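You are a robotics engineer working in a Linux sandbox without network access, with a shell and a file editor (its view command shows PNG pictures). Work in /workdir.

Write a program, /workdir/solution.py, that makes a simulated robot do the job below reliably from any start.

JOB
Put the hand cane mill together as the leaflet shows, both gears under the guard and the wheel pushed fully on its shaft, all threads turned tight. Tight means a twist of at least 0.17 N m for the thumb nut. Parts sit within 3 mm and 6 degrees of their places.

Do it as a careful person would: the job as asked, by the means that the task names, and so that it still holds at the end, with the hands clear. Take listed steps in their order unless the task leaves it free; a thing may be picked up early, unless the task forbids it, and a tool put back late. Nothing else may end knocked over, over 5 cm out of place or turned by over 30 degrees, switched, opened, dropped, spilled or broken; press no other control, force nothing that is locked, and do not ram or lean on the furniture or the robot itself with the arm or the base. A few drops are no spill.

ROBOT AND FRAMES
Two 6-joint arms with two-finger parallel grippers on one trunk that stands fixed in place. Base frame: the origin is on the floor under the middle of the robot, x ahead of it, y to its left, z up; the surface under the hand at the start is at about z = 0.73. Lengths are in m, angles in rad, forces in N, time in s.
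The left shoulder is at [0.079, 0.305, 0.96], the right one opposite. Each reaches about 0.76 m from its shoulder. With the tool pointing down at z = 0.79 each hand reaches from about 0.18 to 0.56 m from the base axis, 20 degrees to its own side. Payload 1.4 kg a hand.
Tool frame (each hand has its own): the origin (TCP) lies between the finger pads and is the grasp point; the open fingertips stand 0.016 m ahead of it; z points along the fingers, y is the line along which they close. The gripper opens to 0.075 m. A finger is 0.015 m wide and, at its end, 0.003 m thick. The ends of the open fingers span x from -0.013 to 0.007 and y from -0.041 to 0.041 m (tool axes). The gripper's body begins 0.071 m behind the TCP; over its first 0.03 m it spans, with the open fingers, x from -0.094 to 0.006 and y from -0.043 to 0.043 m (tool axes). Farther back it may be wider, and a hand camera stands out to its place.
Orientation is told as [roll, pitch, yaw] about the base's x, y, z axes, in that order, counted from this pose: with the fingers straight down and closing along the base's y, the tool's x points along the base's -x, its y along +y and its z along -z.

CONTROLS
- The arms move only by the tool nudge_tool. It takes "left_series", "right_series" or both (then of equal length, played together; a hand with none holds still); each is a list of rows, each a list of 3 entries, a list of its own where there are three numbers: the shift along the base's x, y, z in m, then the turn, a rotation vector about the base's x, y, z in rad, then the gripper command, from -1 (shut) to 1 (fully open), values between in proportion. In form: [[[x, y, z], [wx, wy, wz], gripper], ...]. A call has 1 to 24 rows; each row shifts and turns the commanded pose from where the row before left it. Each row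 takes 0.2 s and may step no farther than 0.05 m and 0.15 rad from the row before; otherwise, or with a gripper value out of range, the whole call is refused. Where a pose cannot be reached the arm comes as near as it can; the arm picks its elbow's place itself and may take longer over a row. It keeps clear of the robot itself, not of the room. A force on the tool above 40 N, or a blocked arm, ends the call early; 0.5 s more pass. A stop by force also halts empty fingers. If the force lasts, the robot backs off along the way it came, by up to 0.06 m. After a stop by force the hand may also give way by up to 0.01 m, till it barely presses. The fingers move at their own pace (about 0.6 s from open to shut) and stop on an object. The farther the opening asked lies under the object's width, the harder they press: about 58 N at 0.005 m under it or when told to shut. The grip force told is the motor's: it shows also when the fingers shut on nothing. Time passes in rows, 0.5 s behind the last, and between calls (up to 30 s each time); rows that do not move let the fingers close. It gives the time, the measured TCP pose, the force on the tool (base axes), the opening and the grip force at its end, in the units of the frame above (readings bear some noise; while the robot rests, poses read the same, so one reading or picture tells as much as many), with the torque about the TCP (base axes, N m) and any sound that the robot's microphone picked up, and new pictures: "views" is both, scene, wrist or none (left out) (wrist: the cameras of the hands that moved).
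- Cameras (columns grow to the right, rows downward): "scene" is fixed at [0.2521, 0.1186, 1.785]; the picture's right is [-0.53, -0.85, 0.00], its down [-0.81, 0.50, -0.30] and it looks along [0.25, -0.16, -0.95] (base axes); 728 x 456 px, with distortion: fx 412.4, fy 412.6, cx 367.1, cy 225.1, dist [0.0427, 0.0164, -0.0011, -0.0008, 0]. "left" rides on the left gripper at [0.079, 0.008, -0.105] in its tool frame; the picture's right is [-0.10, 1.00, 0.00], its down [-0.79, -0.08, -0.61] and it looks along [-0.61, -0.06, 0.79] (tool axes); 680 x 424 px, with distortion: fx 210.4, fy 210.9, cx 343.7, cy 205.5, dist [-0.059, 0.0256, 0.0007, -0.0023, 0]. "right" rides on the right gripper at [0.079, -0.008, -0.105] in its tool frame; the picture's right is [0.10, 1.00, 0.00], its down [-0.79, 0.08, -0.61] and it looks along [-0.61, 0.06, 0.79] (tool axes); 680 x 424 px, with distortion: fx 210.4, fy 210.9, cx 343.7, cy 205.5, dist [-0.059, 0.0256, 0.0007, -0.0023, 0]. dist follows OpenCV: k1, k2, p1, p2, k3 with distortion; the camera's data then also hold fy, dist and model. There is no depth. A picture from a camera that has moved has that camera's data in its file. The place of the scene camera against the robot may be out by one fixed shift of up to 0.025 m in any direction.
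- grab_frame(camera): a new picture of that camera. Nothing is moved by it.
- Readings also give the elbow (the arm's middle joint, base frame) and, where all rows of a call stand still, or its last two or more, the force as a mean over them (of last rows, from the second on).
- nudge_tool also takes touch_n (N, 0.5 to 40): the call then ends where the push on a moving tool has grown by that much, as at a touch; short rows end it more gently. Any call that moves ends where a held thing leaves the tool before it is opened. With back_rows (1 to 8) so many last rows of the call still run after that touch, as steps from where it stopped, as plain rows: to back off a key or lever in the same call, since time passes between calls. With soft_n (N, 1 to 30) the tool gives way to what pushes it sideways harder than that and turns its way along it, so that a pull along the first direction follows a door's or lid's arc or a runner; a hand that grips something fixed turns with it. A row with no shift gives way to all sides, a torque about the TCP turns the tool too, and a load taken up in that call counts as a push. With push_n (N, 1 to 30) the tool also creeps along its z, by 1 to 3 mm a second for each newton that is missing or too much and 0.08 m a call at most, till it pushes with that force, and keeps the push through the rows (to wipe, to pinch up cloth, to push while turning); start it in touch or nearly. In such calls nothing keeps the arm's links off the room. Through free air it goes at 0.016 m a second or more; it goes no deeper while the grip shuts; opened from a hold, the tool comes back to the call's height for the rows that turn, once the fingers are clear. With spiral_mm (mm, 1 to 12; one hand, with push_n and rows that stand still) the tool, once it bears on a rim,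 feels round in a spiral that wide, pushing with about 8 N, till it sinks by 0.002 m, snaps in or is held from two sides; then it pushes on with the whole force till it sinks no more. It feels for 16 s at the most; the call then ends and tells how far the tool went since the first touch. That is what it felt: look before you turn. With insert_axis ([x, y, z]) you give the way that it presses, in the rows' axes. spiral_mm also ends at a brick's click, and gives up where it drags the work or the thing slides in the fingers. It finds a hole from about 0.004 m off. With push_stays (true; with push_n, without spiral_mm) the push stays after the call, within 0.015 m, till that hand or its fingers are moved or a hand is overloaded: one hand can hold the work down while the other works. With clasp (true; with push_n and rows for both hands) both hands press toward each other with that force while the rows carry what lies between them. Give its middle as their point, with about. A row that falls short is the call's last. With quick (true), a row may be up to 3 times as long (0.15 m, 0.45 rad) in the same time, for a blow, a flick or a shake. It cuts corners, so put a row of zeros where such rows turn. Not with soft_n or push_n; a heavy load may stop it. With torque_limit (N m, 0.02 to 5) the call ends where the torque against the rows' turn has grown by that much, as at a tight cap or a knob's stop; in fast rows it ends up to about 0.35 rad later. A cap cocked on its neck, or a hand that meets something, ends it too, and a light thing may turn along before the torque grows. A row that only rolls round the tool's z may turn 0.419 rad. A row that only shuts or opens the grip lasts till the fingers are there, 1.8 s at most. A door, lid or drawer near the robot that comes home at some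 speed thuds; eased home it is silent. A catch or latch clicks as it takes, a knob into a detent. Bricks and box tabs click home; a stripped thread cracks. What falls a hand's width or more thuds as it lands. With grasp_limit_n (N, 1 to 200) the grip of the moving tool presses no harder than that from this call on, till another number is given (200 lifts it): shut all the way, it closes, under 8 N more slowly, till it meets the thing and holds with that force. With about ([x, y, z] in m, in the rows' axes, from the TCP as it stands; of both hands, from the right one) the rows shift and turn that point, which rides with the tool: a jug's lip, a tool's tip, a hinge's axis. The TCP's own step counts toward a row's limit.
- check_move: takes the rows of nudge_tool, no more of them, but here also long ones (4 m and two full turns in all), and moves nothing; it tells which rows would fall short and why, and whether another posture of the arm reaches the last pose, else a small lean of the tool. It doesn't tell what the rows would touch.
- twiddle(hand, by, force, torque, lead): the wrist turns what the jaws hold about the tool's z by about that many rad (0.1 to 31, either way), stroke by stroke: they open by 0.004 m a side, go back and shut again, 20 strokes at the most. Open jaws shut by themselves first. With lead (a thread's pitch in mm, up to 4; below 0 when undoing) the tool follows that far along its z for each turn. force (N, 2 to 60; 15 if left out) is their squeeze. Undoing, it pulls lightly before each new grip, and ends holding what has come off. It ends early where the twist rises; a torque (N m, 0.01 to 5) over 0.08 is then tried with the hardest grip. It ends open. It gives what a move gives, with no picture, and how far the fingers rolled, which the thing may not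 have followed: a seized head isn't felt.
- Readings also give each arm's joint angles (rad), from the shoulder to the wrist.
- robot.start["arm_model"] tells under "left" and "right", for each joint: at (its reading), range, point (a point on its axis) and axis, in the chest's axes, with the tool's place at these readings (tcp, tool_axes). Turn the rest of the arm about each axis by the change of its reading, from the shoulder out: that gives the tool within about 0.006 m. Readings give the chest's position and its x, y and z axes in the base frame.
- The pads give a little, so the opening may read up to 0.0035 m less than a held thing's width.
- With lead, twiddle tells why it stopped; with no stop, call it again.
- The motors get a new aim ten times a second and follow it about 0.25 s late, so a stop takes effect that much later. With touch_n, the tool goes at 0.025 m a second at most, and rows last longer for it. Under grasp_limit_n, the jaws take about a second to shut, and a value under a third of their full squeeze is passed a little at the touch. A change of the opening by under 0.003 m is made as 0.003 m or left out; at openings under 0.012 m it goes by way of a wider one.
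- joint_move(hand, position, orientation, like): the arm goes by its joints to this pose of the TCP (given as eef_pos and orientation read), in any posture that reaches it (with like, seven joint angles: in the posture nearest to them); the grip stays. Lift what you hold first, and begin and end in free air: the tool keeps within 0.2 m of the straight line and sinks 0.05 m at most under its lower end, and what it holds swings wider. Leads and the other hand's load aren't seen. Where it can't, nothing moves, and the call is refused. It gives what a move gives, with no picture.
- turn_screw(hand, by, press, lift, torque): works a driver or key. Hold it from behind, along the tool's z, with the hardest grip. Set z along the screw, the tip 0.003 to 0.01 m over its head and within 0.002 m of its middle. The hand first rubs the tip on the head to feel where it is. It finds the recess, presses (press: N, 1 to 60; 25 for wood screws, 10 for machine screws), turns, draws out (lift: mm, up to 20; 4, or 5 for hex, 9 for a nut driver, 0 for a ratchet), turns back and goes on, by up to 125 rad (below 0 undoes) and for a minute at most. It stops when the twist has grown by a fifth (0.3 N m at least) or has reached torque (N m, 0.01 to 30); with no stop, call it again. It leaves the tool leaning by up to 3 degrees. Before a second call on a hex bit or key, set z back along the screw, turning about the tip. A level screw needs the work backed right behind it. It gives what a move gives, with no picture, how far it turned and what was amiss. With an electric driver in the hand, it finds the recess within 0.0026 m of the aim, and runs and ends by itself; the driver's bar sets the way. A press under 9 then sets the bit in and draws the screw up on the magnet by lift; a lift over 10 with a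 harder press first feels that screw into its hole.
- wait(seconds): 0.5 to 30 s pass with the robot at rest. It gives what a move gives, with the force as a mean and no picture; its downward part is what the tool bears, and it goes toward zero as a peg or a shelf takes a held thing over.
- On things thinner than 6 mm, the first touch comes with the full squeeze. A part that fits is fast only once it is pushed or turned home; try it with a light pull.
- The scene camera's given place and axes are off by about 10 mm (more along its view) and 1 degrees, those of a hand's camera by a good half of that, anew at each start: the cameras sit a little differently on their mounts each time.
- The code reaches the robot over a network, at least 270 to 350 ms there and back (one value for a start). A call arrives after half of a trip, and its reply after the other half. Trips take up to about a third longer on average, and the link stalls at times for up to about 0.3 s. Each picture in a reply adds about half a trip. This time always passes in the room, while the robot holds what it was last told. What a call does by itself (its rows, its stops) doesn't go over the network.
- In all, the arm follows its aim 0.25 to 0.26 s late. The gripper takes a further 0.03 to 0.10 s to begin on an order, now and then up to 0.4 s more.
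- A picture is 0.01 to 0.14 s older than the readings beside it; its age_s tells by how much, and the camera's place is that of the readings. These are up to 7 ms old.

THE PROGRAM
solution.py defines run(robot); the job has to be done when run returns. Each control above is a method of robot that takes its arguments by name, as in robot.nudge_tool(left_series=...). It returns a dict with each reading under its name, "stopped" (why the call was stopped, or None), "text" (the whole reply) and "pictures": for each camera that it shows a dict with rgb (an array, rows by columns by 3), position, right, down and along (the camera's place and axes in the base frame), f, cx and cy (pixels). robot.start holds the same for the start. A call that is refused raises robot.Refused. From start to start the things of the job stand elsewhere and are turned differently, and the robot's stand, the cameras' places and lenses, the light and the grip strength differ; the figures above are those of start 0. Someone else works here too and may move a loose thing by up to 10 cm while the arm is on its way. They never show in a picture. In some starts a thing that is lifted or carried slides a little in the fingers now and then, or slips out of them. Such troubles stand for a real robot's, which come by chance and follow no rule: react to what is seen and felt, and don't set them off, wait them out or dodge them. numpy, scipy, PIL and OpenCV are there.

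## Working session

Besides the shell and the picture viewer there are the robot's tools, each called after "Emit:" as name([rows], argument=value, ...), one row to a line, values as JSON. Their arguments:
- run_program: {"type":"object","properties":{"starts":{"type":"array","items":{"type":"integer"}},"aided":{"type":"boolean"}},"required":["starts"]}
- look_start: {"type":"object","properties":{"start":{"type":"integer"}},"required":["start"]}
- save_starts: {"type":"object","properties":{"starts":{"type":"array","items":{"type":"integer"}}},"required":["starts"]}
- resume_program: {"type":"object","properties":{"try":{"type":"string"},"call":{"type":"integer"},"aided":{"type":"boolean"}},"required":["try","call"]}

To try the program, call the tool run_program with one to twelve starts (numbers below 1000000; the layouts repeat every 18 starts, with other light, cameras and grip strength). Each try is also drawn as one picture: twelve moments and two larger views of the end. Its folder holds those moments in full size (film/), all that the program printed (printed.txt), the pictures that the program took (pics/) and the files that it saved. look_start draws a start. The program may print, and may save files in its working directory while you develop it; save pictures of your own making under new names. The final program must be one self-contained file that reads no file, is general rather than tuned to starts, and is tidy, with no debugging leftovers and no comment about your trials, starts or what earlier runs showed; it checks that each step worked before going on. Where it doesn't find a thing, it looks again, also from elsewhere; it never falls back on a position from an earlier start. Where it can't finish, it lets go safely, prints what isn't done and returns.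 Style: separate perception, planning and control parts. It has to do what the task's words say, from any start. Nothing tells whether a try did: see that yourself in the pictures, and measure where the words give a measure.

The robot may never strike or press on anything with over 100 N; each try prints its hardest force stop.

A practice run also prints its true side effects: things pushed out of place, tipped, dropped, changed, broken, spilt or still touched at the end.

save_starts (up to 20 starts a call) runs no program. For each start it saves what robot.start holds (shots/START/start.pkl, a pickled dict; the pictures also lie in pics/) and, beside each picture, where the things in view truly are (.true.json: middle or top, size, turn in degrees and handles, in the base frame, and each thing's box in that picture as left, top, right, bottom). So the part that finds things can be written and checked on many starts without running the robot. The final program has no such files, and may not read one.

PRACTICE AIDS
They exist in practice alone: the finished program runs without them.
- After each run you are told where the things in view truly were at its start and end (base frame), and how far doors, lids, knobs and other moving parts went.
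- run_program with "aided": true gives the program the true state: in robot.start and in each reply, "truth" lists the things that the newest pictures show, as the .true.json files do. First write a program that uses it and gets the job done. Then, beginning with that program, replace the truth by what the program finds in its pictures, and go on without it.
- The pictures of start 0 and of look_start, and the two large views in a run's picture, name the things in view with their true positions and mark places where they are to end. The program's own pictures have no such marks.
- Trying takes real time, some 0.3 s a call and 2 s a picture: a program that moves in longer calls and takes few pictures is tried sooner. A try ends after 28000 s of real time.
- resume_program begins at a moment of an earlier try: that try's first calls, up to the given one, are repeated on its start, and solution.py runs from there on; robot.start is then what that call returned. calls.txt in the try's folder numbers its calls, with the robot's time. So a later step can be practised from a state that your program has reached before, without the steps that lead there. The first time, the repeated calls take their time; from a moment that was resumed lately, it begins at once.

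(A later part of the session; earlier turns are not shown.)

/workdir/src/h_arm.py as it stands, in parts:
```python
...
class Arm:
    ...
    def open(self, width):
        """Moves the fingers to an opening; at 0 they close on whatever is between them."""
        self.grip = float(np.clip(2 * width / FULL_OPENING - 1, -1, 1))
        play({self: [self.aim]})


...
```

```bash
cd /workdir && cat src/i_skills.py src/j_job.py dev/wrap.py dev/ex9.py
```

```text
# ======================================================================================
# Control: looking, picking and placing
# ======================================================================================
NUDGED = [scatter(2.5, 4), scatter(7, 12)]


class Worker:
    """The robot's skills. Each checks its result and raises Trouble if it has not worked."""

    def __init__(self, robot):
        self.robot, self.world = robot, World(robot.start)
        self.arms = [Arm(robot, self.world, side) for side in SIDES]
        self.shots = []

    def use(self, arm):
        """Gets the other arm out of the way."""
        for other in self.arms:
            if other is not arm:
                other.park()

    def look(self, name, shifts=None, data=None):
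        """Takes in a picture, and marks as lost the loose parts that it should show but does not."""
        world, picture = self.world, Picture(data or self.robot.grab_frame(camera=name)['pictures'][name])
        if name == 'scene':
            world.find_layout(name, picture)
        fits = world.look(name, picture, shifts)
        self.shots = self.shots[-5:] + [(name, picture, world.cameras[name].pose)]
        if sum(map(credible, fits.values())) >= 2:
            for body, found in fits.items():
                if body in world.parts and not body.held and not body.seat and found.count >= 40 and found.score < 0.25:
                    body.lost = True
        return fits

    def inspect(self, point, standoff, used=(), shifts=None, arms=None):
        """Looks at a point with a hand's camera, from a direction unlike those used; gives the fits and the direction."""
        for arm, T in itertools.islice(viewpoints(arms or self.arms, free_space(self.world), point, standoff, used), 4):
            try:
                self.use(arm)
                if arm.grip < 0.9:
                    arm.open(FULL_OPENING)
                arm.travel(T)
            except Trouble:
                continue
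            return self.look(arm.side, shifts), unit(point - apply(T, EYE))
        raise Trouble('no camera gets a view of the place')

    def survey(self):
        """Finds the frame, the trays and the parts, and with that how the arms and the cameras are off."""
        world = self.world
        for name in ('scene',) + SIDES:
            self.look(name, data=self.robot.start['pictures'][name])
        if any(body.lost for body in [world.frame] + world.trays):
            raise Trouble('the frame and the trays are not all in sight')
        for arm, tray in zip(self.arms, world.trays):
            between = (tray.pose[:3, 3] + world.frame.pose[:3, 3]) / 2
            for point, standoff in ((tray.pose[:3, 3], 0.26), (between, 0.24), (tray.pose[:3, 3], 0.17)):
                self.inspect(point, standoff, arms=[arm])
            self._turn_frame_right()
            for body, _ in world.kit[tray]:
                if body.lost:
                    world.search(body, self.shots[-3:], between, 0.32)

    def _turn_frame_right(self):
        """The frame's two sides look much alike; keeps the way round that the last pictures bear out better."""
        world, frame = self.world, self.world.frame
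        views = [world.view(name, picture)._replace(camera=T) for name, picture, T in self.shots[-3:]]
        other = frame.pose @ pose(R=HALF_TURNS['z'])
        fits = [[fit([view], [(FRAME.shape, SAME)], T, scatter(2, 0.5), [frame]) for view in views] for T in (frame.pose, other)]
        scores = [sum(found.score * found.count ** 0.5 for found in row) for row in fits]
        if scores[1] > scores[0]:
            frame.reset(None, other, scatter((2, 2, 0.3), (0.05, 0.05, 0.7)))
        return scores

    def locate(self, body):
        """Finds a lost part: near where it was, then anywhere, and always confirmed from close by."""
        world, last = self.world, apply(body.pose, body.kind.shape.middle)
        used = []
        for attempt in range(6):
            if body.lost and attempt % 3 == 1:
                self.use(None)
                self.look('scene')
                world.search(body, self.shots[-1:], last, 0.15 if attempt == 1 else 0.7)
            middle = last if body.lost else apply(body.pose, body.kind.shape.middle)
            used.append(self.inspect(middle, 0.15 if body.lost else 0.1, used[-2:])[1])
            radius = 0.15 if body.lost else 0.035
            body.lost = True
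            world.search(body, self.shots[-1:], middle, radius)
            if not body.lost:
                return
        raise Trouble(f'the {body.kind.name} is not to be found')

    def _spot(self, arm, body):
        """Looks at a body that the hand is about to take, and makes sure that it still is where it was."""
        before = body.pose
        found = self.look(arm.side, {body: NUDGED}).get(body, NO_FIT)
        if found.count >= 25 and not credible(found):
            body.lost = True
        if body.lost or apart(body.kind, before[None], body.pose)[0] > 8 * MM:
            raise Trouble(f'the {body.kind.name} is not where it was')

    def close_on(self, body, leg):
        """Brings the hand to a grasp, looking as it comes nearer, and closes the fingers."""
        arm = leg.arm
        openings = [min(ajar(leg.width) + more * MM, FULL_OPENING) for more in (14, 7, 0)]
        opening, out = way_out(arm.chain, free_space(self.world, arm.tool), body.pose @ leg.grasp, openings)
        arm.open(opening)
        arm.travel(shifted(body.pose @ leg.grasp, out))
        self._spot(arm, body)
        arm.settle(shifted(body.pose @ leg.grasp, out), unit(out), 2 * MM)
        try:
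            for share in (0.45, 0.0):
                arm.glide([shifted(body.pose @ leg.grasp, share * out + 2 * MM * unit(out))])
                if norm(arm.lag()) > 5 * MM:
                    raise Trouble(f'the fingers met something on their way to the {body.kind.name}')
                arm.learn(0.5)
                self._spot(arm, body)
            arm.settle(body.pose @ leg.grasp, unit(out), 0.9 * MM, PAD, tries=3)
            arm.open(0)
            if abs(arm.tool.opening - leg.width + 0.7 * MM) > 3.2 * MM:
                arm.open(opening)
                raise Trouble(f'the fingers did not close well on the {body.kind.name}')
        except Trouble:
            arm.glide([shifted(arm.tool.pose, out)])
            raise

    def withdraw(self, arm, width, back=Z):
        """Opens the fingers and draws the hand out into the free air."""
        openings = [min(ajar(width) + more * MM, FULL_OPENING) for more in (7, 0)]
        T = arm.tool.pose
        opening, out = way_out(arm.chain, free_space(self.world, arm.tool), T, openings, back)
        arm.open(opening)
        if arm.miss(T) > 2 * MM:
            arm.learn(1.0)
            arm.glide([T])
        arm.glide([shifted(T, out)])

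    def place_frame(self):
        """Carries the frame, which is too heavy for one hand, to where the hands reach all round it."""
        world, frame = self.world, self.world.frame
        for _ in range(6):
            space = free_space(world, skip=[frame])
            floor = Ground(space, world.trays)
            site = work_site(floor)
            step = step_between(frame.pose, site)
            if norm(step[:2]) < 0.02 and abs(step[5]) < 7 * DEG:
                return
            legs = carrying_legs(self.arms, space, frame_path(floor, frame.pose, site))
            if legs is None:
                raise Trouble('the hands cannot carry the frame')
            self.use(None)
            for leg in legs:
                self.close_on(frame, leg)
            grasps = [inv(frame.pose) @ arm.tool.pose for arm in self.arms]
            way = legs[0].goal.way
            way = way @ inv(way[0]) @ frame.pose
            for arm in self.arms:
                arm.tool.load = FRAME.mass / 2
            for stretch in [way[:1]] * 3 + np.array_split(way[1:], 3):
                glide_together(self.arms, grasps, shifted(stretch, 0.012 * Z))
                for arm in self.arms:
                    arm.learn(0.5)
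            glide_together(self.arms, grasps, way[-1:], 0.004)
            for arm in self.arms:
                arm.tool.load, arm.trim = 0.0, np.zeros(6)
            glide_together(self.arms, grasps, way[-1:], 0.004)
            T = blend(*[arm.tool.pose @ inv(grasp) for arm, grasp in zip(self.arms, grasps)], 0.5)
            frame.reset(None, flat_pose(*T[:2, 3], TABLE, heading(T)), scatter((4, 4, 0.3), (0.05, 0.05, 2)))
            for leg in legs[::-1]:
                self.withdraw(leg.arm, leg.width)
                self.look(leg.arm.side)

    def watch(self, arm, body):
        """Looks at the thing in the hand, which may have slid or slipped out."""
        before = body.local
        body.loosen(scatter(0.08, 0.1))
        found = self.look(arm.side, {body: NUDGED}).get(body, NO_FIT)
        if found.count >= 25 and not credible(found):
            found = self.world.measure(arm.side, self.shots[-1][1], body, NUDGED + [scatter(12, 25)])
        if found.count >= 25 and found.score < 0.3:
            raise Trouble(f'the {body.kind.name} is not in the hand as it was')
        return apart(body.kind, before[None], body.local)[0]

    def pick(self, body, leg):
        arm = leg.arm
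        self.use(arm)
        self.close_on(body, leg)
        self.world.grasp(body, arm.tool, leg.grasp)
        body.seat = None
        T = arm.tool.pose
        arm.glide([shifted(T, 0.012 * Z)], pace=0.005)
        arm.learn(0.7)
        arm.glide([shifted(T, 0.04 * Z)])
        self.watch(arm, body)

    def let_go(self, arm, body, parent, back):
        width = arm.tool.opening
        self.world.release(body, parent)
        arm.relax()
        self.withdraw(arm, width, back)

    def set_down(self, arm, body, way):
        """Stands the held thing on the table."""
        arm.travel(way[0] @ inv(body.local))
        self.watch(arm, body)
        start = shifted(way[-1], 6 * MM * Z) @ inv(body.local)
        arm.glide([start])
        arm.settle(start, Z, 1.2 * MM)
        arm.advance(start, -Z, 14 * MM, 3.5 * MM, 2.2 * MM)
        self.let_go(arm, body, None, Z)
        body.loosen(scatter(1.5, 2))
        self.look(arm.side, {body: NUDGED})

    def bring(self, arm, body, seat, rest):
        """Brings the held part along its lead; gives the function that tells the tool's pose for an offset from home."""
        def tool_at(offset):
            return self.world.frame.pose @ shifted(rest, offset) @ inv(body.local)

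        lead = np.array(seat.lead, float) * MM
        arm.travel(tool_at(lead[0]))
        self.watch(arm, body)
        arm.settle(tool_at(lead[0]), Z, 1.2 * MM)
        for corner in lead[1:]:
            self.watch(arm, body)
            arm.glide([tool_at(corner)], pace=0.008)
            arm.settle(tool_at(corner), Z, 1.0 * MM, tries=2)
        return tool_at

    def enter(self, arm, body, seat, rest, tool_at):
        """Gets the held part past the mouth of its seat, trying beside the aim where it stands on the rim."""
        out = unit(np.array(seat.lead[-1], float))
        back, across = self.world.frame.pose[:3, :3] @ out, aligning(Z, out)[:, :2]
        shape = body.kind.shape
        heights = shape.vertices @ (out @ rest[:3, :3])
        nose = shape.vertices[heights < heights.min() + 0.1 * MM].mean(0)
        grid = np.array(list(itertools.product(np.arange(-3, 3.1, 0.2), repeat=2))) * MM
        chance = np.exp(-0.5 * (norm(grid) / (0.9 * MM)) ** 2)
        hover = (seat.depth + 2.5) * MM * out
        for attempt in range(12):
            aside = across @ grid[chance.argmax()]
            for _ in range(4 if attempt % 4 == 0 else 1):
                arm.settle(tool_at(hover + aside), back, 0.5 * MM, apply(body.local, nose))
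                self.watch(arm, body)
                if arm.miss(tool_at(hover + aside), apply(body.local, nose)) < 0.7 * MM:
                    break
            start = tool_at(hover + aside)
            gone = arm.advance(start, -back, 9 * MM, 4.5 * MM, 3.5 * MM)
            if gone > 6 * MM:
                return shifted(start, -9 * MM * back), (seat.depth - 6.5) * MM
            tried = (apply(inv(self.world.frame.pose) @ body.pose, nose) - apply(rest, nose)) @ across
            chance *= 1 - 0.9 * np.exp(-0.5 * (norm(grid - tried) / (0.55 * MM)) ** 2)
            arm.glide([shifted(start, 2 * MM * back)], pace=0.005)
        raise Trouble(f'the {body.kind.name} does not go into its seat')

    def insert(self, arm, body, seat, goal):
        """Puts the held part into its seat, or as near to it as the fingers fit, and lets go."""
        frame = self.world.frame
        tool_at = self.bring(arm, body, seat, goal.rest)
        back = frame.pose[:3, :3] @ unit(np.array(seat.lead[-1]) * MM - goal.release)
        if seat.depth:
            start, left = self.enter(arm, body, seat, goal.rest, tool_at)
            left -= norm(goal.release)
            if left > 4 * MM:
                gone = arm.advance(start, -back, left - 2 * MM, 11 * MM, 4 * MM)
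                start, left = shifted(start, -gone * back), left - gone
            arm.advance(start, -back, max(left, 0) + (0.1 if goal.release.any() else 5) * MM, 3.5 * MM, 2.2 * MM)
        else:
            arm.glide([tool_at(goal.release)], pace=0.008)
            back = Z
        self.watch(arm, body)
        self.let_go(arm, body, frame, back)
        drop = np.r_[0, 0, (goal.rest - body.local)[2, 3]]
        body.reset(frame, shifted(body.local, drop), scatter(0.6, 1))

    def push(self, body, target, point, direction):
        """Pushes a part with shut fingertips till it is at target; point is where they touch it then."""
        distance = (target - body.pose)[:3, 3] @ direction + 7 * MM
        arm, T = pushing_pose(self.arms, free_space(self.world, skip=[body]), body.kind.shape, target, point, direction,
                              distance)
        if arm is None:
            raise Trouble(f'no hand can push the {body.kind.name}')
        self.use(arm)
        arm.open(0)
        start = inv(self.world.frame.pose) @ shifted(T, -distance * direction)
        out = way_out(arm.chain, free_space(self.world, arm.tool), self.world.frame.pose @ start, [0.0])[1]
        arm.travel(shifted(self.world.frame.pose @ start, out))
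        for share in (0.4, 0.0):
            self.look(arm.side)
            arm.glide([shifted(self.world.frame.pose @ start, share * out)])
        arm.settle(self.world.frame.pose @ start, unit(out), 0.7 * MM)
        start = self.world.frame.pose @ start
        arm.advance(start, direction, distance, 9 * MM, 6 * MM)
        arm.learn(0.5)
        arm.advance(shifted(start, distance * direction), direction, 0.1 * MM, MM, 6 * MM)
        gone = (arm.tool.pose - start)[:3, 3] @ direction
        body.reset(self.world.frame, inv(self.world.frame.pose) @ shifted(target, (gone - distance) * direction), scatter(1.5, 2))
        arm.trim = np.zeros(6)
        T = shifted(arm.tool.pose, -4 * MM * direction)
        arm.glide([T, shifted(T, way_out(arm.chain, free_space(self.world, arm.tool), T, [0.0])[1])])
        return arm


# ======================================================================================
# The job
# ======================================================================================
class Job(Worker):
    """Goes through the leaflet, step by step."""

    def choose(self, seat):
        """The spare part that best suits a seat: the right way up, and on the seat's side."""
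        world = self.world
        side = np.sign((world.frame.pose[:3, :3] @ seat.pose[:3, 3])[1])
        spare = [body for body in world.parts if body.kind is seat.kind and not body.seat]
        return max(spare, key=lambda body: body.pose[2, 2] * seat.pose[2, 2] + side * body.pose[1, 3])

    def goals(self, seat, rests):
        return seat_goals(seat, self.world.frame.pose, seat.pose @ rests)

    def spots(self, body):
        return Ground(free_space(self.world, skip=[body]), self.world.trays).spots(body.kind.shape.radius)

    def fetch(self, body, seat):
        """Picks a part up with the first grasp of its best route to the seat."""
        leg = Router(self.arms, free_space(self.world, skip=[body]), body.kind, body.pose, self.goals(seat, SAME[None]),
                     self.spots(body)).first_leg()
        if leg is None:
            raise Trouble(f'there is no way to bring the {body.kind.name} to its seat')
        self.pick(body, leg)
        return leg

    def offset(self, arm, body, seat):
        """How far a part that has been put in is from its seat, seen from the hand or else from elsewhere."""
        shifts = {body: [scatter(1.5, 2), scatter((1, 1, 7), 2, body.local[:3, :3]), scatter(6, 8)]}
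        found, used = self.look(arm.side, shifts).get(body, NO_FIT), []
        while not (credible(found) and found.count > 40) and len(used) < 2:
            fits, ray = self.inspect(apply(body.pose, body.kind.shape.middle), 0.09, used, shifts)
            found = fits.get(body, NO_FIT)
            used.append(ray)
        if not credible(found):
            body.lost = True
            raise Trouble(f'the {body.kind.name} is not in its seat')
        rests = seat.pose @ body.kind.twins
        rest = rests[np.argmax(np.einsum('kij,ij->k', rests[:, :3, :3], body.local[:3, :3]))]
        return rest, (body.local - rest)[:3, 3], norm(rotvec(rest[:3, :3].T @ body.local[:3, :3]))

    def install(self, seat):
        body, frame = self.choose(seat), self.world.frame
        for attempt in range(5):
            if body.lost:
                self.locate(body)
            leg = self.fetch(body, seat)
            if leg.goal.rest is None:
                self.set_down(leg.arm, body, leg.goal.way)
                continue
            self.insert(leg.arm, body, seat, leg.goal)
            rest, shift, turn = self.offset(leg.arm, body, seat)
            for _ in range(3):
                if seat.kind is PAN and abs(shift[1]) > 1.5 * MM:
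                    direction = -np.sign(shift[1]) * frame.pose[:3, 1]
                    target = frame.pose @ shifted(rest, shift[0] * X)
                    arm = self.push(body, target, apply(frame.pose, rest[:3, 3] + np.array([0, 49, 11]) * MM), direction)
                    rest, shift, turn = self.offset(arm, body, seat)
            say('OFFSET', body.kind.name, shift * 1e3, round(turn / DEG, 1))
            body.seat = seat
            return
import pickle,time,os,sys,traceback
np.set_printoptions(precision=1,suppress=True,linewidth=200)
U6=np.r_[[1e3]*3,[1/DEG]*3]
class Log:
    rows=[];text=None;calls=0;truth=None;worker=None;t0=time.time();depth=0
def say(*a): print(Log.calls,' '*Log.depth,*a,file=Log.text,flush=True)
class Spy:
    def __init__(s,robot,start=None): s.r=robot;s.start=start or robot.start;s.Refused=robot.Refused
    def __getattr__(s,n):
        def f(**k):
            Log.calls+=1;r=getattr(s.r,n)(**k)
            if r.get('truth'): Log.truth=r['truth']
            if n!='grab_frame':
                Log.rows.append(dict(call=Log.calls,kind=n,args=k,reply={a:b for a,b in r.items() if a!='pictures'}))
                snd=[l for l in r['text'].split('\n') if 'sound' in l.lower() or 'heard' in l.lower()]
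                if r['stopped'] or snd or n!='nudge_tool': say('!!',n,r['stopped'],snd,r['text'][:400].replace('\n',' | ') if n!='nudge_tool' else '')
            else: Log.pic=r['pictures']
            return r
        return f
def state(w):
    W=w.world;N=W.estimate.nodes;ix=lambda n:None if n is None else N.index(n)
    plain=lambda o,skip:{k:v for k,v in vars(o).items() if k not in skip}
    return dict(P=W.estimate.covariance.copy(),fl=dict(W.finger_looks),
      nodes=[dict(plain(n,('estimate','chain','parent','kind','seat','rows')),**({} if isinstance(n,Tool) else dict(parent=ix(n.parent))),**(dict(seat=None if n.seat is None else [s is n.seat for s in LEAFLET].index(True)) if isinstance(n,Body) else {})) for n in N],
      arms=[dict(aim=a.aim,goal=a.goal,trim=a.trim,grip=a.grip,home=a.home) for a in w.arms])
def restore(w,s):
    W=w.world;N=W.estimate.nodes;W.finger_looks=dict(s['fl'])
    if 'P' in s: W.estimate.covariance=s['P'].copy()
    for n,d in zip(N,s['nodes']):
        d=dict(d)
        if 'parent' in d: d['parent']=None if d['parent'] is None else N[d['parent']]
        if d.get('seat') is not None: d['seat']=LEAFLET[d['seat']]
        vars(n).update(d)
    for a,d in zip(w.arms,s['arms']): vars(a).update(d)
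def checkpoint(w,tag):
    pickle.dump(dict(state=state(w),calls=Log.calls,start=Log.start),open(f'ck_{tag}.pkl','wb'));say('CHECKPOINT',tag,'call',Log.calls,'t',int(time.time()-Log.t0),'cpu',int(time.process_time()))
def nm(a):
    if isinstance(a,Body): return a.kind.name.replace(' ','_')+str(Log.worker.world.bodies.index(a))
    if isinstance(a,Arm): return a.side
    if isinstance(a,Leg): return f'{a.arm.side} w{a.width*1e3:.0f} g{a.grasp[:3,3]*1e3} z{(a.grasp[:3,2]*100).round().astype(int)} '+('seat' if a.goal.rest is not None else f'to {a.goal.way[-1][:3,3]*1e3}')
    if isinstance(a,Seat): return a.kind.name
    if isinstance(a,Fit): return f'fit {a.score:.2f}/{a.count}'
    if isinstance(a,np.ndarray): return str(a*1e3) if a.size<7 else ''
    return f'{a:.4g}' if isinstance(a,float) else str(a) if isinstance(a,(str,int)) else ''
def trace(cls,name,after=None,quiet=False):
    f=getattr(cls,name)
    def g(self,*a,**k):
        if not quiet: say(name,*[nm(x) for x in a])
        Log.depth+=1
        try: r=f(self,*a,**k)
        except Trouble as e: say('TROUBLE',name,e);raise
        finally: Log.depth-=1
        if after: after(self,r,*a,**k)
        return r
    setattr(cls,name,g)
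def after_look(w,fits,name,shifts=None,data=None):
    s=state(w);del s['P']
    Log.rows.append(dict(call=Log.calls if data is None else 0,kind='look',name=name,state=s,truth=Log.truth,meta={k:v for k,v in (data or Log.pic[name]).items() if k!='rgb'}))
    B=w.world.bodies
    say('look',name,' '.join(f"{'*' if shifts and b in shifts else ''}{b.kind.name[:3]}{B.index(b)}:{f.score*100:.0f}/{f.count}{'L' if b.lost else ''}" for b,f in fits.items() if f.count>=20 or shifts and b in shifts))
_play=play
def play(aims,**k):
    try: _play(aims,**k)
    finally:
        r=next(iter(aims)).reply
        for a,rows in aims.items(): say(' >',a.side[0],len(rows),'p',a.tool.pose[:3,3]*1e3,'lag',a.lag()*1e3,rotvec(a.chain.tool(a.goal)[:3,:3]@a.chain.tool(a.tool.q)[:3,:3].T)/DEG,'F',np.array(r[a.side+'_ft_force']),'w %.1f'%(a.tool.opening*1e3))
if not getattr(Worker,'traced',0):
    Worker.traced=1
    trace(Worker,'look',after_look,True)
    trace(World,'search',lambda w,r,b,*a:say(' ->',nm(r),'LOST' if b.lost else b.pose[:3,3]*1e3,b.pose[2,:3]))
    trace(Router,'first_leg',lambda s,r:say('route',''.join('LR'[h[0]] for h in s.hops),'%.1f'%s.cost),True)
    for cls in Worker.__subclasses__()+[Worker]:
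        for n,f in list(vars(cls).items()):
            if callable(f) and n not in('look','use','hold_at','watch','__init__','_spot') and not isinstance(f,staticmethod): trace(cls,n,lambda s,r,*a,**k:r is not None and not isinstance(r,(tuple,dict)) and say(' =',nm(r) or r))
def begin(robot,cls,resume=None):
    Log.text=open('log.txt','w');Log.truth=robot.start.get('truth')
    ck=resume and pickle.load(open(resume,'rb'))
    Log.start=ck['start'] if ck else robot.start
    w=Log.worker=cls(Spy(robot,Log.start))
    if ck: restore(w,ck['state']);Log.calls=ck['calls']
    return w
def end():
    pickle.dump(dict(rows=Log.rows,start={k:v for k,v in Log.start.items()}),open('log.pkl','wb'));say('END t',int(time.time()-Log.t0),'cpu',int(time.process_time()))
RESUME=None;UPTO=10
def run(robot):
    w=begin(robot,Job,RESUME)
    try:
        if not RESUME:
            w.survey()
            c=[t for t in robot.start['truth'] if t['name']=='feed chute'][0];used=[];ch=w.world.parts[7]
            for k in range(2): used.append(w.inspect(np.array(c['centre']),.12,used)[1])
            ch.lost=True;w.world.search(ch,w.shots[-1:],np.array(c['centre']),.03)
            for b in w.world.parts:
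                if b.lost: w.locate(b)
            checkpoint(w,'survey');w.place_frame()
        for k,seat in enumerate(LEAFLET[:UPTO]):
            if not any(b.seat is seat for b in w.world.parts): checkpoint(w,k);w.install(seat)
        checkpoint(w,UPTO)
    except Exception as e: say(traceback.format_exc());print('failed',e)
    finally: end()
```

```bash
cd /workdir && ls runs/011_start1 runs/011_start1/film runs/011_start1/pics | head -80; cat dev/load.py; for s in 1 3; do echo == $s; sed -E 's/(lef|rig)[0-9]:[0-9\/]+ //g; s/ +/ /g' runs/011_start$s/log.txt | grep -v ' > ' | cut -c1-170 | tail -45; done
```

```text
runs/011_start1:
calls.txt
ck_0.pkl
ck_survey.pkl
film
film.png
log.pkl
log.txt
pics
printed.txt
solution.py

runs/011_start1/film:
00_0s.png
01_24s.png
02_40s.png
03_61s.png
04_72s.png
05_91s.png
06_102s.png
07_124s.png
08_138s.png
09_168s.png
10_187s.png
11_214s.png

runs/011_start1/pics:
000_left.json
000_left.png
000_right.json
000_right.png
000_scene.json
000_scene.png
003_left.json
003_left.png
005_left.json
005_left.png
008_left.json
008_left.png
012_right.json
012_right.png
015_right.json
015_right.png
017_right.json
017_right.png
021_left.json
021_left.png
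024_left.json
024_left.png
030_left.json
030_left.png
033_left.json
033_left.png
036_left.json
036_left.png
043_right.json
043_right.png
048_right.json
048_right.png
050_right.json
050_right.png
068_right.json
068_right.png
072_left.json
072_left.png
078_left.json
078_left.png
082_left.json
082_left.png
085_left.json
085_left.png
093_left.json
093_left.png
097_left.json
097_left.png
098_left.json
098_left.png
103_left.json
103_left.png
109_left.json
import os;os.environ["OMP_NUM_THREADS"]="1";os.environ["OPENBLAS_NUM_THREADS"]="1"
import glob,pickle,json,time,sys,os
def source(upto='z'): return ''.join(open(f).read() for f in sorted(glob.glob('/workdir/src/*.py')) if os.path.basename(f)[0]<=upto)
for _f in sorted(glob.glob('/workdir/src/*.py')): exec(compile(open(_f).read(),_f,'exec'))
np.set_printoptions(precision=2,suppress=True,linewidth=170)
U6=np.r_[[1e3]*3,[1/DEG]*3]
def start_of(s): return pickle.load(open(f'/workdir/shots/{s}/start.pkl','rb'))
def truth_of(s): return json.load(open(glob.glob(f'/workdir/shots/{s}/pics/*scene*.true.json')[0]))['things']
def grid(ims,cols,out='/workdir/tmp/a.png'):
    H=max(i.shape[0] for i in ims);W=max(i.shape[1] for i in ims)
    ims=[cv2.copyMakeBorder(i,0,H-i.shape[0],0,W-i.shape[1],0) for i in ims]
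    while len(ims)%cols: ims.append(np.zeros_like(ims[0]))
    cv2.imwrite(out,np.vstack([np.hstack(ims[i:i+cols]) for i in range(0,len(ims),cols)]))
KINDS={'cane mill frame':FRAME,'juice pan':PAN,'half bearing':HALF,'double bearing':DOUBLE,'short roller':SHORT,'long roller':LONG,'gear guard':GUARD,'mill top plate':PLATE,'hand wheel':WHEEL,'feed chute':CHUTE,'thumb nut':NUT}
def layout(s):
    T=truth_of(s);g=lambda n:[t for t in T if t['name']==n]
    out=[]
    for tray,n,k,dy in((LEFT_TRAY,'juice pan',PAN,0),(RIGHT_TRAY,'mill top plate',PLATE,0)):
        t=g(n)[0];P=flat_pose(*t['centre'][:2],TABLE+.006,t['yaw']*DEG)@inv([p for kk,p in KIT[tray] if kk is k][0]);out.append([tray,P]);out+=[[kk,P@p] for kk,p in KIT[tray]]
    t=g('feed chute')[0]
    if t['tilt']>10: [o for o in out if o[0] is CHUTE][0][1]=flat_pose(*t['centre'][:2],t['foot_top_z'][0],t['yaw']*DEG)@CHUTE.beds[2]
    hs=[o for o in out if o[0] is HALF][1:]
    for t in g('half bearing'):
        if t['tilt']<10 and min(norm(o[1][:2,3]-t['centre'][:2]) for o in hs)>.01: out[1][1]=flat_pose(*t['centre'],t['yaw']*DEG)
    t=g('cane mill frame')[0]
    return out,flat_pose(*t['centre'][:2],TABLE,t['yaw']*DEG)
def draw(view,s=2,roi=None,gamma=0.75,only=None):
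    pic=view.picture;im=(255*(pic.rgb[...,::-1]/255.)**gamma).astype(np.uint8);flip=pic.width==680
    if flip: im=im[::-1,::-1]
    x0,y0,x1,y1=roi or (0,0,pic.width,pic.height)
    im=cv2.resize(np.ascontiguousarray(im[y0:y1,x0:x1]),None,fx=s,fy=s,interpolation=cv2.INTER_CUBIC);sc=in_camera(view)
    for (own,_,_),(sh,T) in zip(view.solids,sc):
        if sh in ARM_LINKS or sh is PALM or sh is CAMERA_STALK or (only and own not in only): continue
        o=Outline(pic,sh,T,SAME,sc,spacing=1.5 if s>1.5 else 2.5,most=5000)
        if o.count<2: continue
        c=Matches([o],np.zeros((6,6)),False).match(np.zeros(6),0.8)[1]
        for u,cc in zip(o.pixels,c):
            if flip:u=np.array([679,423])-u
            u=(u-[x0,y0]+0.5)*s-0.5
            cv2.circle(im,(int(u[0]*16),int(u[1]*16)),14 if s>2.5 else 10,(0,255,0) if cc>0.5 else (255,0,255),-1,cv2.LINE_AA,4)
    return im
def given(d): return pose(d['position'],orthonormal(np.c_[d['right'],d['down'],d['along']]))
== 1
55 = [array([0.3, 0.2, 0.7]), array([ 0.3, -0.2, 0.7]), array([0.3, 0.3, 0.7]), array([ 0.3, -0.3, 0.7]), array([0.5, 0.1, 0.7]), array([0.3, 0.4, 0.7]), array([0.5, 0. ,
55 route L 2.6
55 pick juice_pan8 left w1 g[ 2.4 -49.1 20.5] z[-41 0 -91] seat
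56 close_on juice_pan8 left w1 g[ 2.4 -49.1 20.5] z[-41 0 -91] seat
59 look left sho7:61/284 hal5:74/186 thu6:81/72 *jui8:70/477
63 look left sho7:59/309 hal5:76/205 thu6:81/84 *jui8:69/524
65 look left sho7:63/333 hal5:73/113 thu6:73/49 *jui8:67/527
72 look left sho7:58/315 hal5:75/202 thu6:80/77 *jui8:69/447
72 insert left juice_pan8 juice pan 
72 bring left juice_pan8 juice pan 
75 look left fra0:74/367 lon15:56/47 dou12:74/64 hal11:74/60 *jui8:66/450
76 look left fra0:76/366 lon15:52/49 dou12:74/64 hal11:71/61 *jui8:66/451
80 look left fra0:72/376 lon15:48/32 dou12:65/67 hal11:71/60 *jui8:70/457
83 = <function Worker.bring.<locals>.tool_at at 0x7f2064d74c20>
85 look left fra0:68/371 *jui8:65/295
85 let_go left juice_pan8 frame0 [ 0. 0. 1000.]
86 withdraw left 0.0022 [ 0. 0. 1000.]
88 offset left juice_pan8 juice pan
89 look left fra0:69/402 han17:72/33 top16:69/34 *jui8:64/359
89 push juice_pan8 [380.4 28.8 757.2] [-864. -503.5 0.3]
92 look left fra0:73/458 jui8:56/311 dou12:66/25 hal11:68/34
94 look left fra0:69/439 jui8:57/326 dou12:75/45 hal11:77/34
106 = left
106 offset left juice_pan8 juice pan
107 look left fra0:68/440 han17:70/44 *jui8:62/222
107 push juice_pan8 [380.4 28.9 757.2] [864.1 503.4 -0.4]
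107 TROUBLE push no hand can push the juice pan
107 TROUBLE install no hand can push the juice pan
107 Traceback (most recent call last):
 File "solution.py", line 2377, in run
 if not any(b.seat is seat for b in w.world.parts): checkpoint(w,k);w.install(seat)
 ~~~~~~~~~^^^^^^
 File "solution.py", line 2328, in g
 try: r=f(self,*a,**k)
 ~^^^^^^^^^^^^^
 File "solution.py", line 2272, in install
 arm = self.push(body, target, apply(frame.pose, rest[:3, 3] + np.array([0, 49, 11]) * MM), direction)
 File "solution.py", line 2328, in g
 try: r=f(self,*a,**k)
 ~^^^^^^^^^^^^^
 File "solution.py", line 2192, in push
 raise Trouble(f'no hand can push the {body.kind.name}')
<run_path>.Trouble: no hand can push the juice pan

107 END t 112 cpu 27
== 3
 [0., 0., 0., 1.]]), release=array([0., 0., 0.]), lean=3.141592653589793)]
99 spots juice_pan8
99 = [array([ 0.3, -0.2, 0.7]), array([0.3, 0.2, 0.7]), array([ 0.3, -0.3, 0.7]), array([0.3, 0.3, 0.7]), array([0.3, 0.4, 0.7]), array([0.5, 0.1, 0.7]), array([0.3, 0.2,
99 route LL 6.1
99 pick juice_pan8 left w1 g[ 42. -19.5 19.9] z[ 0 59 -81] to [340. 210. 730.]
100 close_on juice_pan8 left w1 g[ 42. -19.5 19.9] z[ 0 59 -81] to [340. 210. 730.]
104 look left gea9:72/182 sho7:65/155 fee10:66/319 *jui8:66/460
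109 look left sho7:56/149 gea9:75/173 fee10:67/319 *jui8:66/394
111 look left sho7:62/90 gea9:77/155 fee10:75/182 *jui8:63/90
112 TROUBLE close_on the juice pan is not where it was
112 TROUBLE pick the juice pan is not where it was
112 TROUBLE fetch the juice pan is not where it was
112 TROUBLE install the juice pan is not where it was
112 Traceback (most recent call last):
 File "solution.py", line 2377, in run
 if not any(b.seat is seat for b in w.world.parts): checkpoint(w,k);w.install(seat)
 ~~~~~~~~~^^^^^^
 File "solution.py", line 2328, in g
 try: r=f(self,*a,**k)
 ~^^^^^^^^^^^^^
 File "solution.py", line 2262, in install
 leg = self.fetch(body, seat)
 File "solution.py", line 2328, in g
 try: r=f(self,*a,**k)
 ~^^^^^^^^^^^^^
 File "solution.py", line 2239, in fetch
 self.pick(body, leg)
 ~~~~~~~~~^^^^^^^^^^^
 File "solution.py", line 2328, in g
 try: r=f(self,*a,**k)
 ~^^^^^^^^^^^^^
 File "solution.py", line 2098, in pick
 self.close_on(body, leg)
 ~~~~~~~~~~~~~^^^^^^^^^^^
 File "solution.py", line 2328, in g
 try: r=f(self,*a,**k)
 ~^^^^^^^^^^^^^
 File "solution.py", line 2028, in close_on
 self._spot(arm, body)
 ~~~~~~~~~~^^^^^^^^^^^
 File "solution.py", line 2011, in _spot
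 raise Trouble(f'the {body.kind.name} is not where it was')
<run_path>.Trouble: the juice pan is not where it was

112 END t 127 cpu 35
```

View /workdir/start0/pics/000_scene.png

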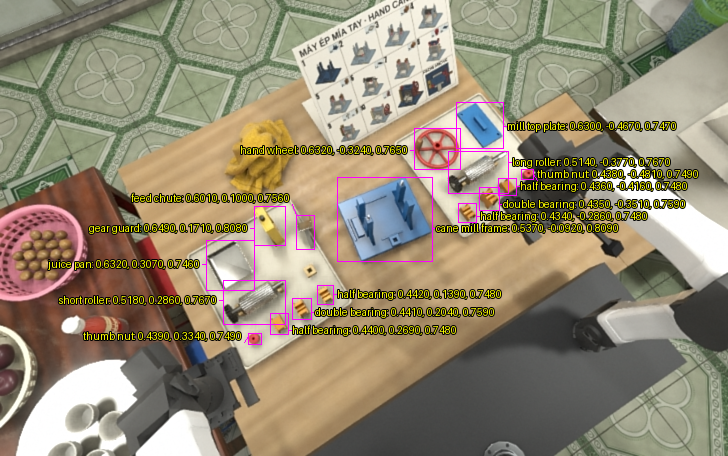

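```bash
cd /workdir && python - <<'E'
import pickle
L=pickle.load(open('runs/011_start1/log.pkl','rb'))
r=[x for x in L['rows'] if x['kind']=='look']
for t in r[-1]['truth']: print(t)
print(r[-1]['meta'].keys())
print(L['start'].keys())
for t in L['start']['truth']: print(t)
E
tail -20 runs/011_start1/printed.txt; cat dev/build.py
```

```text
{'name': 'cane mill frame', 'centre': [0.34, -0.002, 0.809], 'size': [0.2, 0.17, 0.159], 'yaw': -60.0, 'tilt': 0, 'foot_top_z': [0.73, 0.889]}
{'name': 'juice pan', 'centre': [0.34, -0.003, 0.759], 'size': [0.085, 0.1, 0.02], 'yaw': 122.0, 'tilt': 3, 'foot_top_z': [0.746, 0.772]}
{'name': 'half bearing', 'centre': [0.441, 0.239, 0.748], 'size': [0.023, 0.04, 0.024], 'yaw': -87.0, 'tilt': 0, 'foot_top_z': [0.736, 0.76]}
{'name': 'double bearing', 'centre': [0.437, 0.304, 0.759], 'size': [0.023, 0.04, 0.046], 'yaw': -87.0, 'tilt': 0, 'foot_top_z': [0.736, 0.782]}
{'name': 'half bearing', 'centre': [0.433, 0.369, 0.748], 'size': [0.023, 0.04, 0.024], 'yaw': -87.0, 'tilt': 180, 'foot_top_z': [0.736, 0.76]}
{'name': 'half bearing', 'centre': [0.432, -0.196, 0.748], 'size': [0.023, 0.04, 0.024], 'yaw': -91.0, 'tilt': 0, 'foot_top_z': [0.736, 0.76]}
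{'name': 'double bearing', 'centre': [0.43, -0.261, 0.759], 'size': [0.023, 0.04, 0.046], 'yaw': -91.0, 'tilt': 0, 'foot_top_z': [0.736, 0.782]}
{'name': 'half bearing', 'centre': [0.429, -0.326, 0.748], 'size': [0.023, 0.04, 0.024], 'yaw': -91.0, 'tilt': 180, 'foot_top_z': [0.736, 0.76]}
{'name': 'short roller', 'centre': [0.511, 0.389, 0.767], 'size': [0.044, 0.044, 0.148], 'yaw': -177.0, 'tilt': 90, 'foot_top_z': [0.742, 0.792]}
{'name': 'long roller', 'centre': [0.509, -0.29, 0.767], 'size': [0.044, 0.044, 0.175], 'yaw': 179.0, 'tilt': 90, 'foot_top_z': [0.742, 0.792]}
{'name': 'gear guard', 'centre': [0.647, 0.28, 0.808], 'size': [0.022, 0.062, 0.144], 'yaw': -87.0, 'tilt': 0, 'foot_top_z': [0.736, 0.88]}
{'name': 'mill top plate', 'centre': [0.621, -0.385, 0.747], 'size': [0.126, 0.066, 0.023], 'yaw': -1.0, 'tilt': 0, 'foot_top_z': [0.736, 0.759]}
{'name': 'hand wheel', 'centre': [0.629, -0.242, 0.765], 'size': [0.124, 0.121, 0.058], 'yaw': 59.0, 'tilt': 0, 'foot_top_z': [0.736, 0.794]}
{'name': 'feed chute', 'centre': [0.525, 0.246, 0.774], 'size': [0.036, 0.062, 0.078], 'yaw': -87.0, 'tilt': 4, 'foot_top_z': [0.733, 0.816]}
{'name': 'thumb nut', 'centre': [0.429, 0.434, 0.749], 'size': [0.025, 0.025, 0.027], 'yaw': -87.0, 'tilt': 0, 'foot_top_z': [0.736, 0.763]}
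{'name': 'thumb nut', 'centre': [0.428, -0.391, 0.749], 'size': [0.025, 0.025, 0.027], 'yaw': -91.0, 'tilt': 0, 'foot_top_z': [0.736, 0.763]}
dict_keys(['position', 'right', 'down', 'along', 'f', 'cx', 'cy', 'fy', 'dist', 'model', 'age_s'])
dict_keys(['stopped', 'text', 'clock', 'left_eef_pos', 'left_orientation', 'left_ft_force', 'left_torque', 'left_grip_width', 'left_grasp_force', 'left_joint angles', 'left_elbow', 'right_eef_pos', 'right_orientation', 'right_ft_force', 'right_torque', 'right_grip_width', 'right_grasp_force', 'right_joint angles', 'right_elbow', 'chest position', 'chest axes', 'truth', 'pictures', 'arm_model'])
{'name': 'cane mill frame', 'centre': [0.559, 0.022, 0.809], 'size': [0.2, 0.17, 0.159], 'yaw': -63.0, 'tilt': 0, 'foot_top_z': [0.73, 0.889]}
{'name': 'juice pan', 'centre': [0.623, 0.415, 0.746], 'size': [0.085, 0.1, 0.02], 'yaw': -87.0, 'tilt': 0, 'foot_top_z': [0.736, 0.756]}
{'name': 'half bearing', 'centre': [0.441, 0.239, 0.748], 'size': [0.023, 0.04, 0.024], 'yaw': -87.0, 'tilt': 0, 'foot_top_z': [0.736, 0.76]}
{'name': 'double bearing', 'centre': [0.437, 0.304, 0.759], 'size': [0.023, 0.04, 0.046], 'yaw': -87.0, 'tilt': 0, 'foot_top_z': [0.736, 0.782]}
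{'name': 'half bearing', 'centre': [0.433, 0.369, 0.748], 'size': [0.023, 0.04, 0.024], 'yaw': -87.0, 'tilt': 180, 'foot_top_z': [0.736, 0.76]}
{'name': 'half bearing', 'centre': [0.432, -0.196, 0.748], 'size': [0.023, 0.04, 0.024], 'yaw': -91.0, 'tilt': 0, 'foot_top_z': [0.736, 0.76]}
{'name': 'double bearing', 'centre': [0.43, -0.261, 0.759], 'size': [0.023, 0.04, 0.046], 'yaw': -91.0, 'tilt': 0, 'foot_top_z': [0.736, 0.782]}
{'name': 'half bearing', 'centre': [0.429, -0.326, 0.748], 'size': [0.023, 0.04, 0.024], 'yaw': -91.0, 'tilt': 180, 'foot_top_z': [0.736, 0.76]}
{'name': 'short roller', 'centre': [0.511, 0.389, 0.767], 'size': [0.044, 0.044, 0.148], 'yaw': -177.0, 'tilt': 90, 'foot_top_z': [0.742, 0.792]}
{'name': 'long roller', 'centre': [0.509, -0.29, 0.767], 'size': [0.044, 0.044, 0.175], 'yaw': 179.0, 'tilt': 90, 'foot_top_z': [0.742, 0.792]}
{'name': 'gear guard', 'centre': [0.647, 0.28, 0.808], 'size': [0.022, 0.062, 0.144], 'yaw': -87.0, 'tilt': 0, 'foot_top_z': [0.736, 0.88]}
{'name': 'mill top plate', 'centre': [0.621, -0.385, 0.747], 'size': [0.126, 0.066, 0.023], 'yaw': -1.0, 'tilt': 0, 'foot_top_z': [0.736, 0.759]}
{'name': 'hand wheel', 'centre': [0.629, -0.242, 0.765], 'size': [0.124, 0.121, 0.058], 'yaw': 59.0, 'tilt': 0, 'foot_top_z': [0.736, 0.794]}
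{'name': 'feed chute', 'centre': [0.524, 0.246, 0.775], 'size': [0.036, 0.062, 0.078], 'yaw': -87.0, 'tilt': 3, 'foot_top_z': [0.734, 0.815]}
{'name': 'thumb nut', 'centre': [0.429, 0.434, 0.749], 'size': [0.025, 0.025, 0.027], 'yaw': -87.0, 'tilt': 0, 'foot_top_z': [0.736, 0.763]}
{'name': 'thumb nut', 'centre': [0.428, -0.391, 0.749], 'size': [0.025, 0.025, 0.027], 'yaw': -91.0, 'tilt': 0, 'foot_top_z': [0.736, 0.763]}
failed no hand can push the juice pan
import sys,glob
s=''.join(open(f).read() for f in sorted(glob.glob('/workdir/src/*.py')))
for f in sys.argv[1:]: s+='\n\n'+open(f).read()
s=s.replace('import itertools\n','import os;os.environ["OMP_NUM_THREADS"]="1";os.environ["OPENBLAS_NUM_THREADS"]="1"\nimport itertools\n',1) if len(sys.argv)>1 else s
compile(s,'solution.py','exec');open('/workdir/solution.py','w').write(s);print(s.count('\n'),'lines')
```

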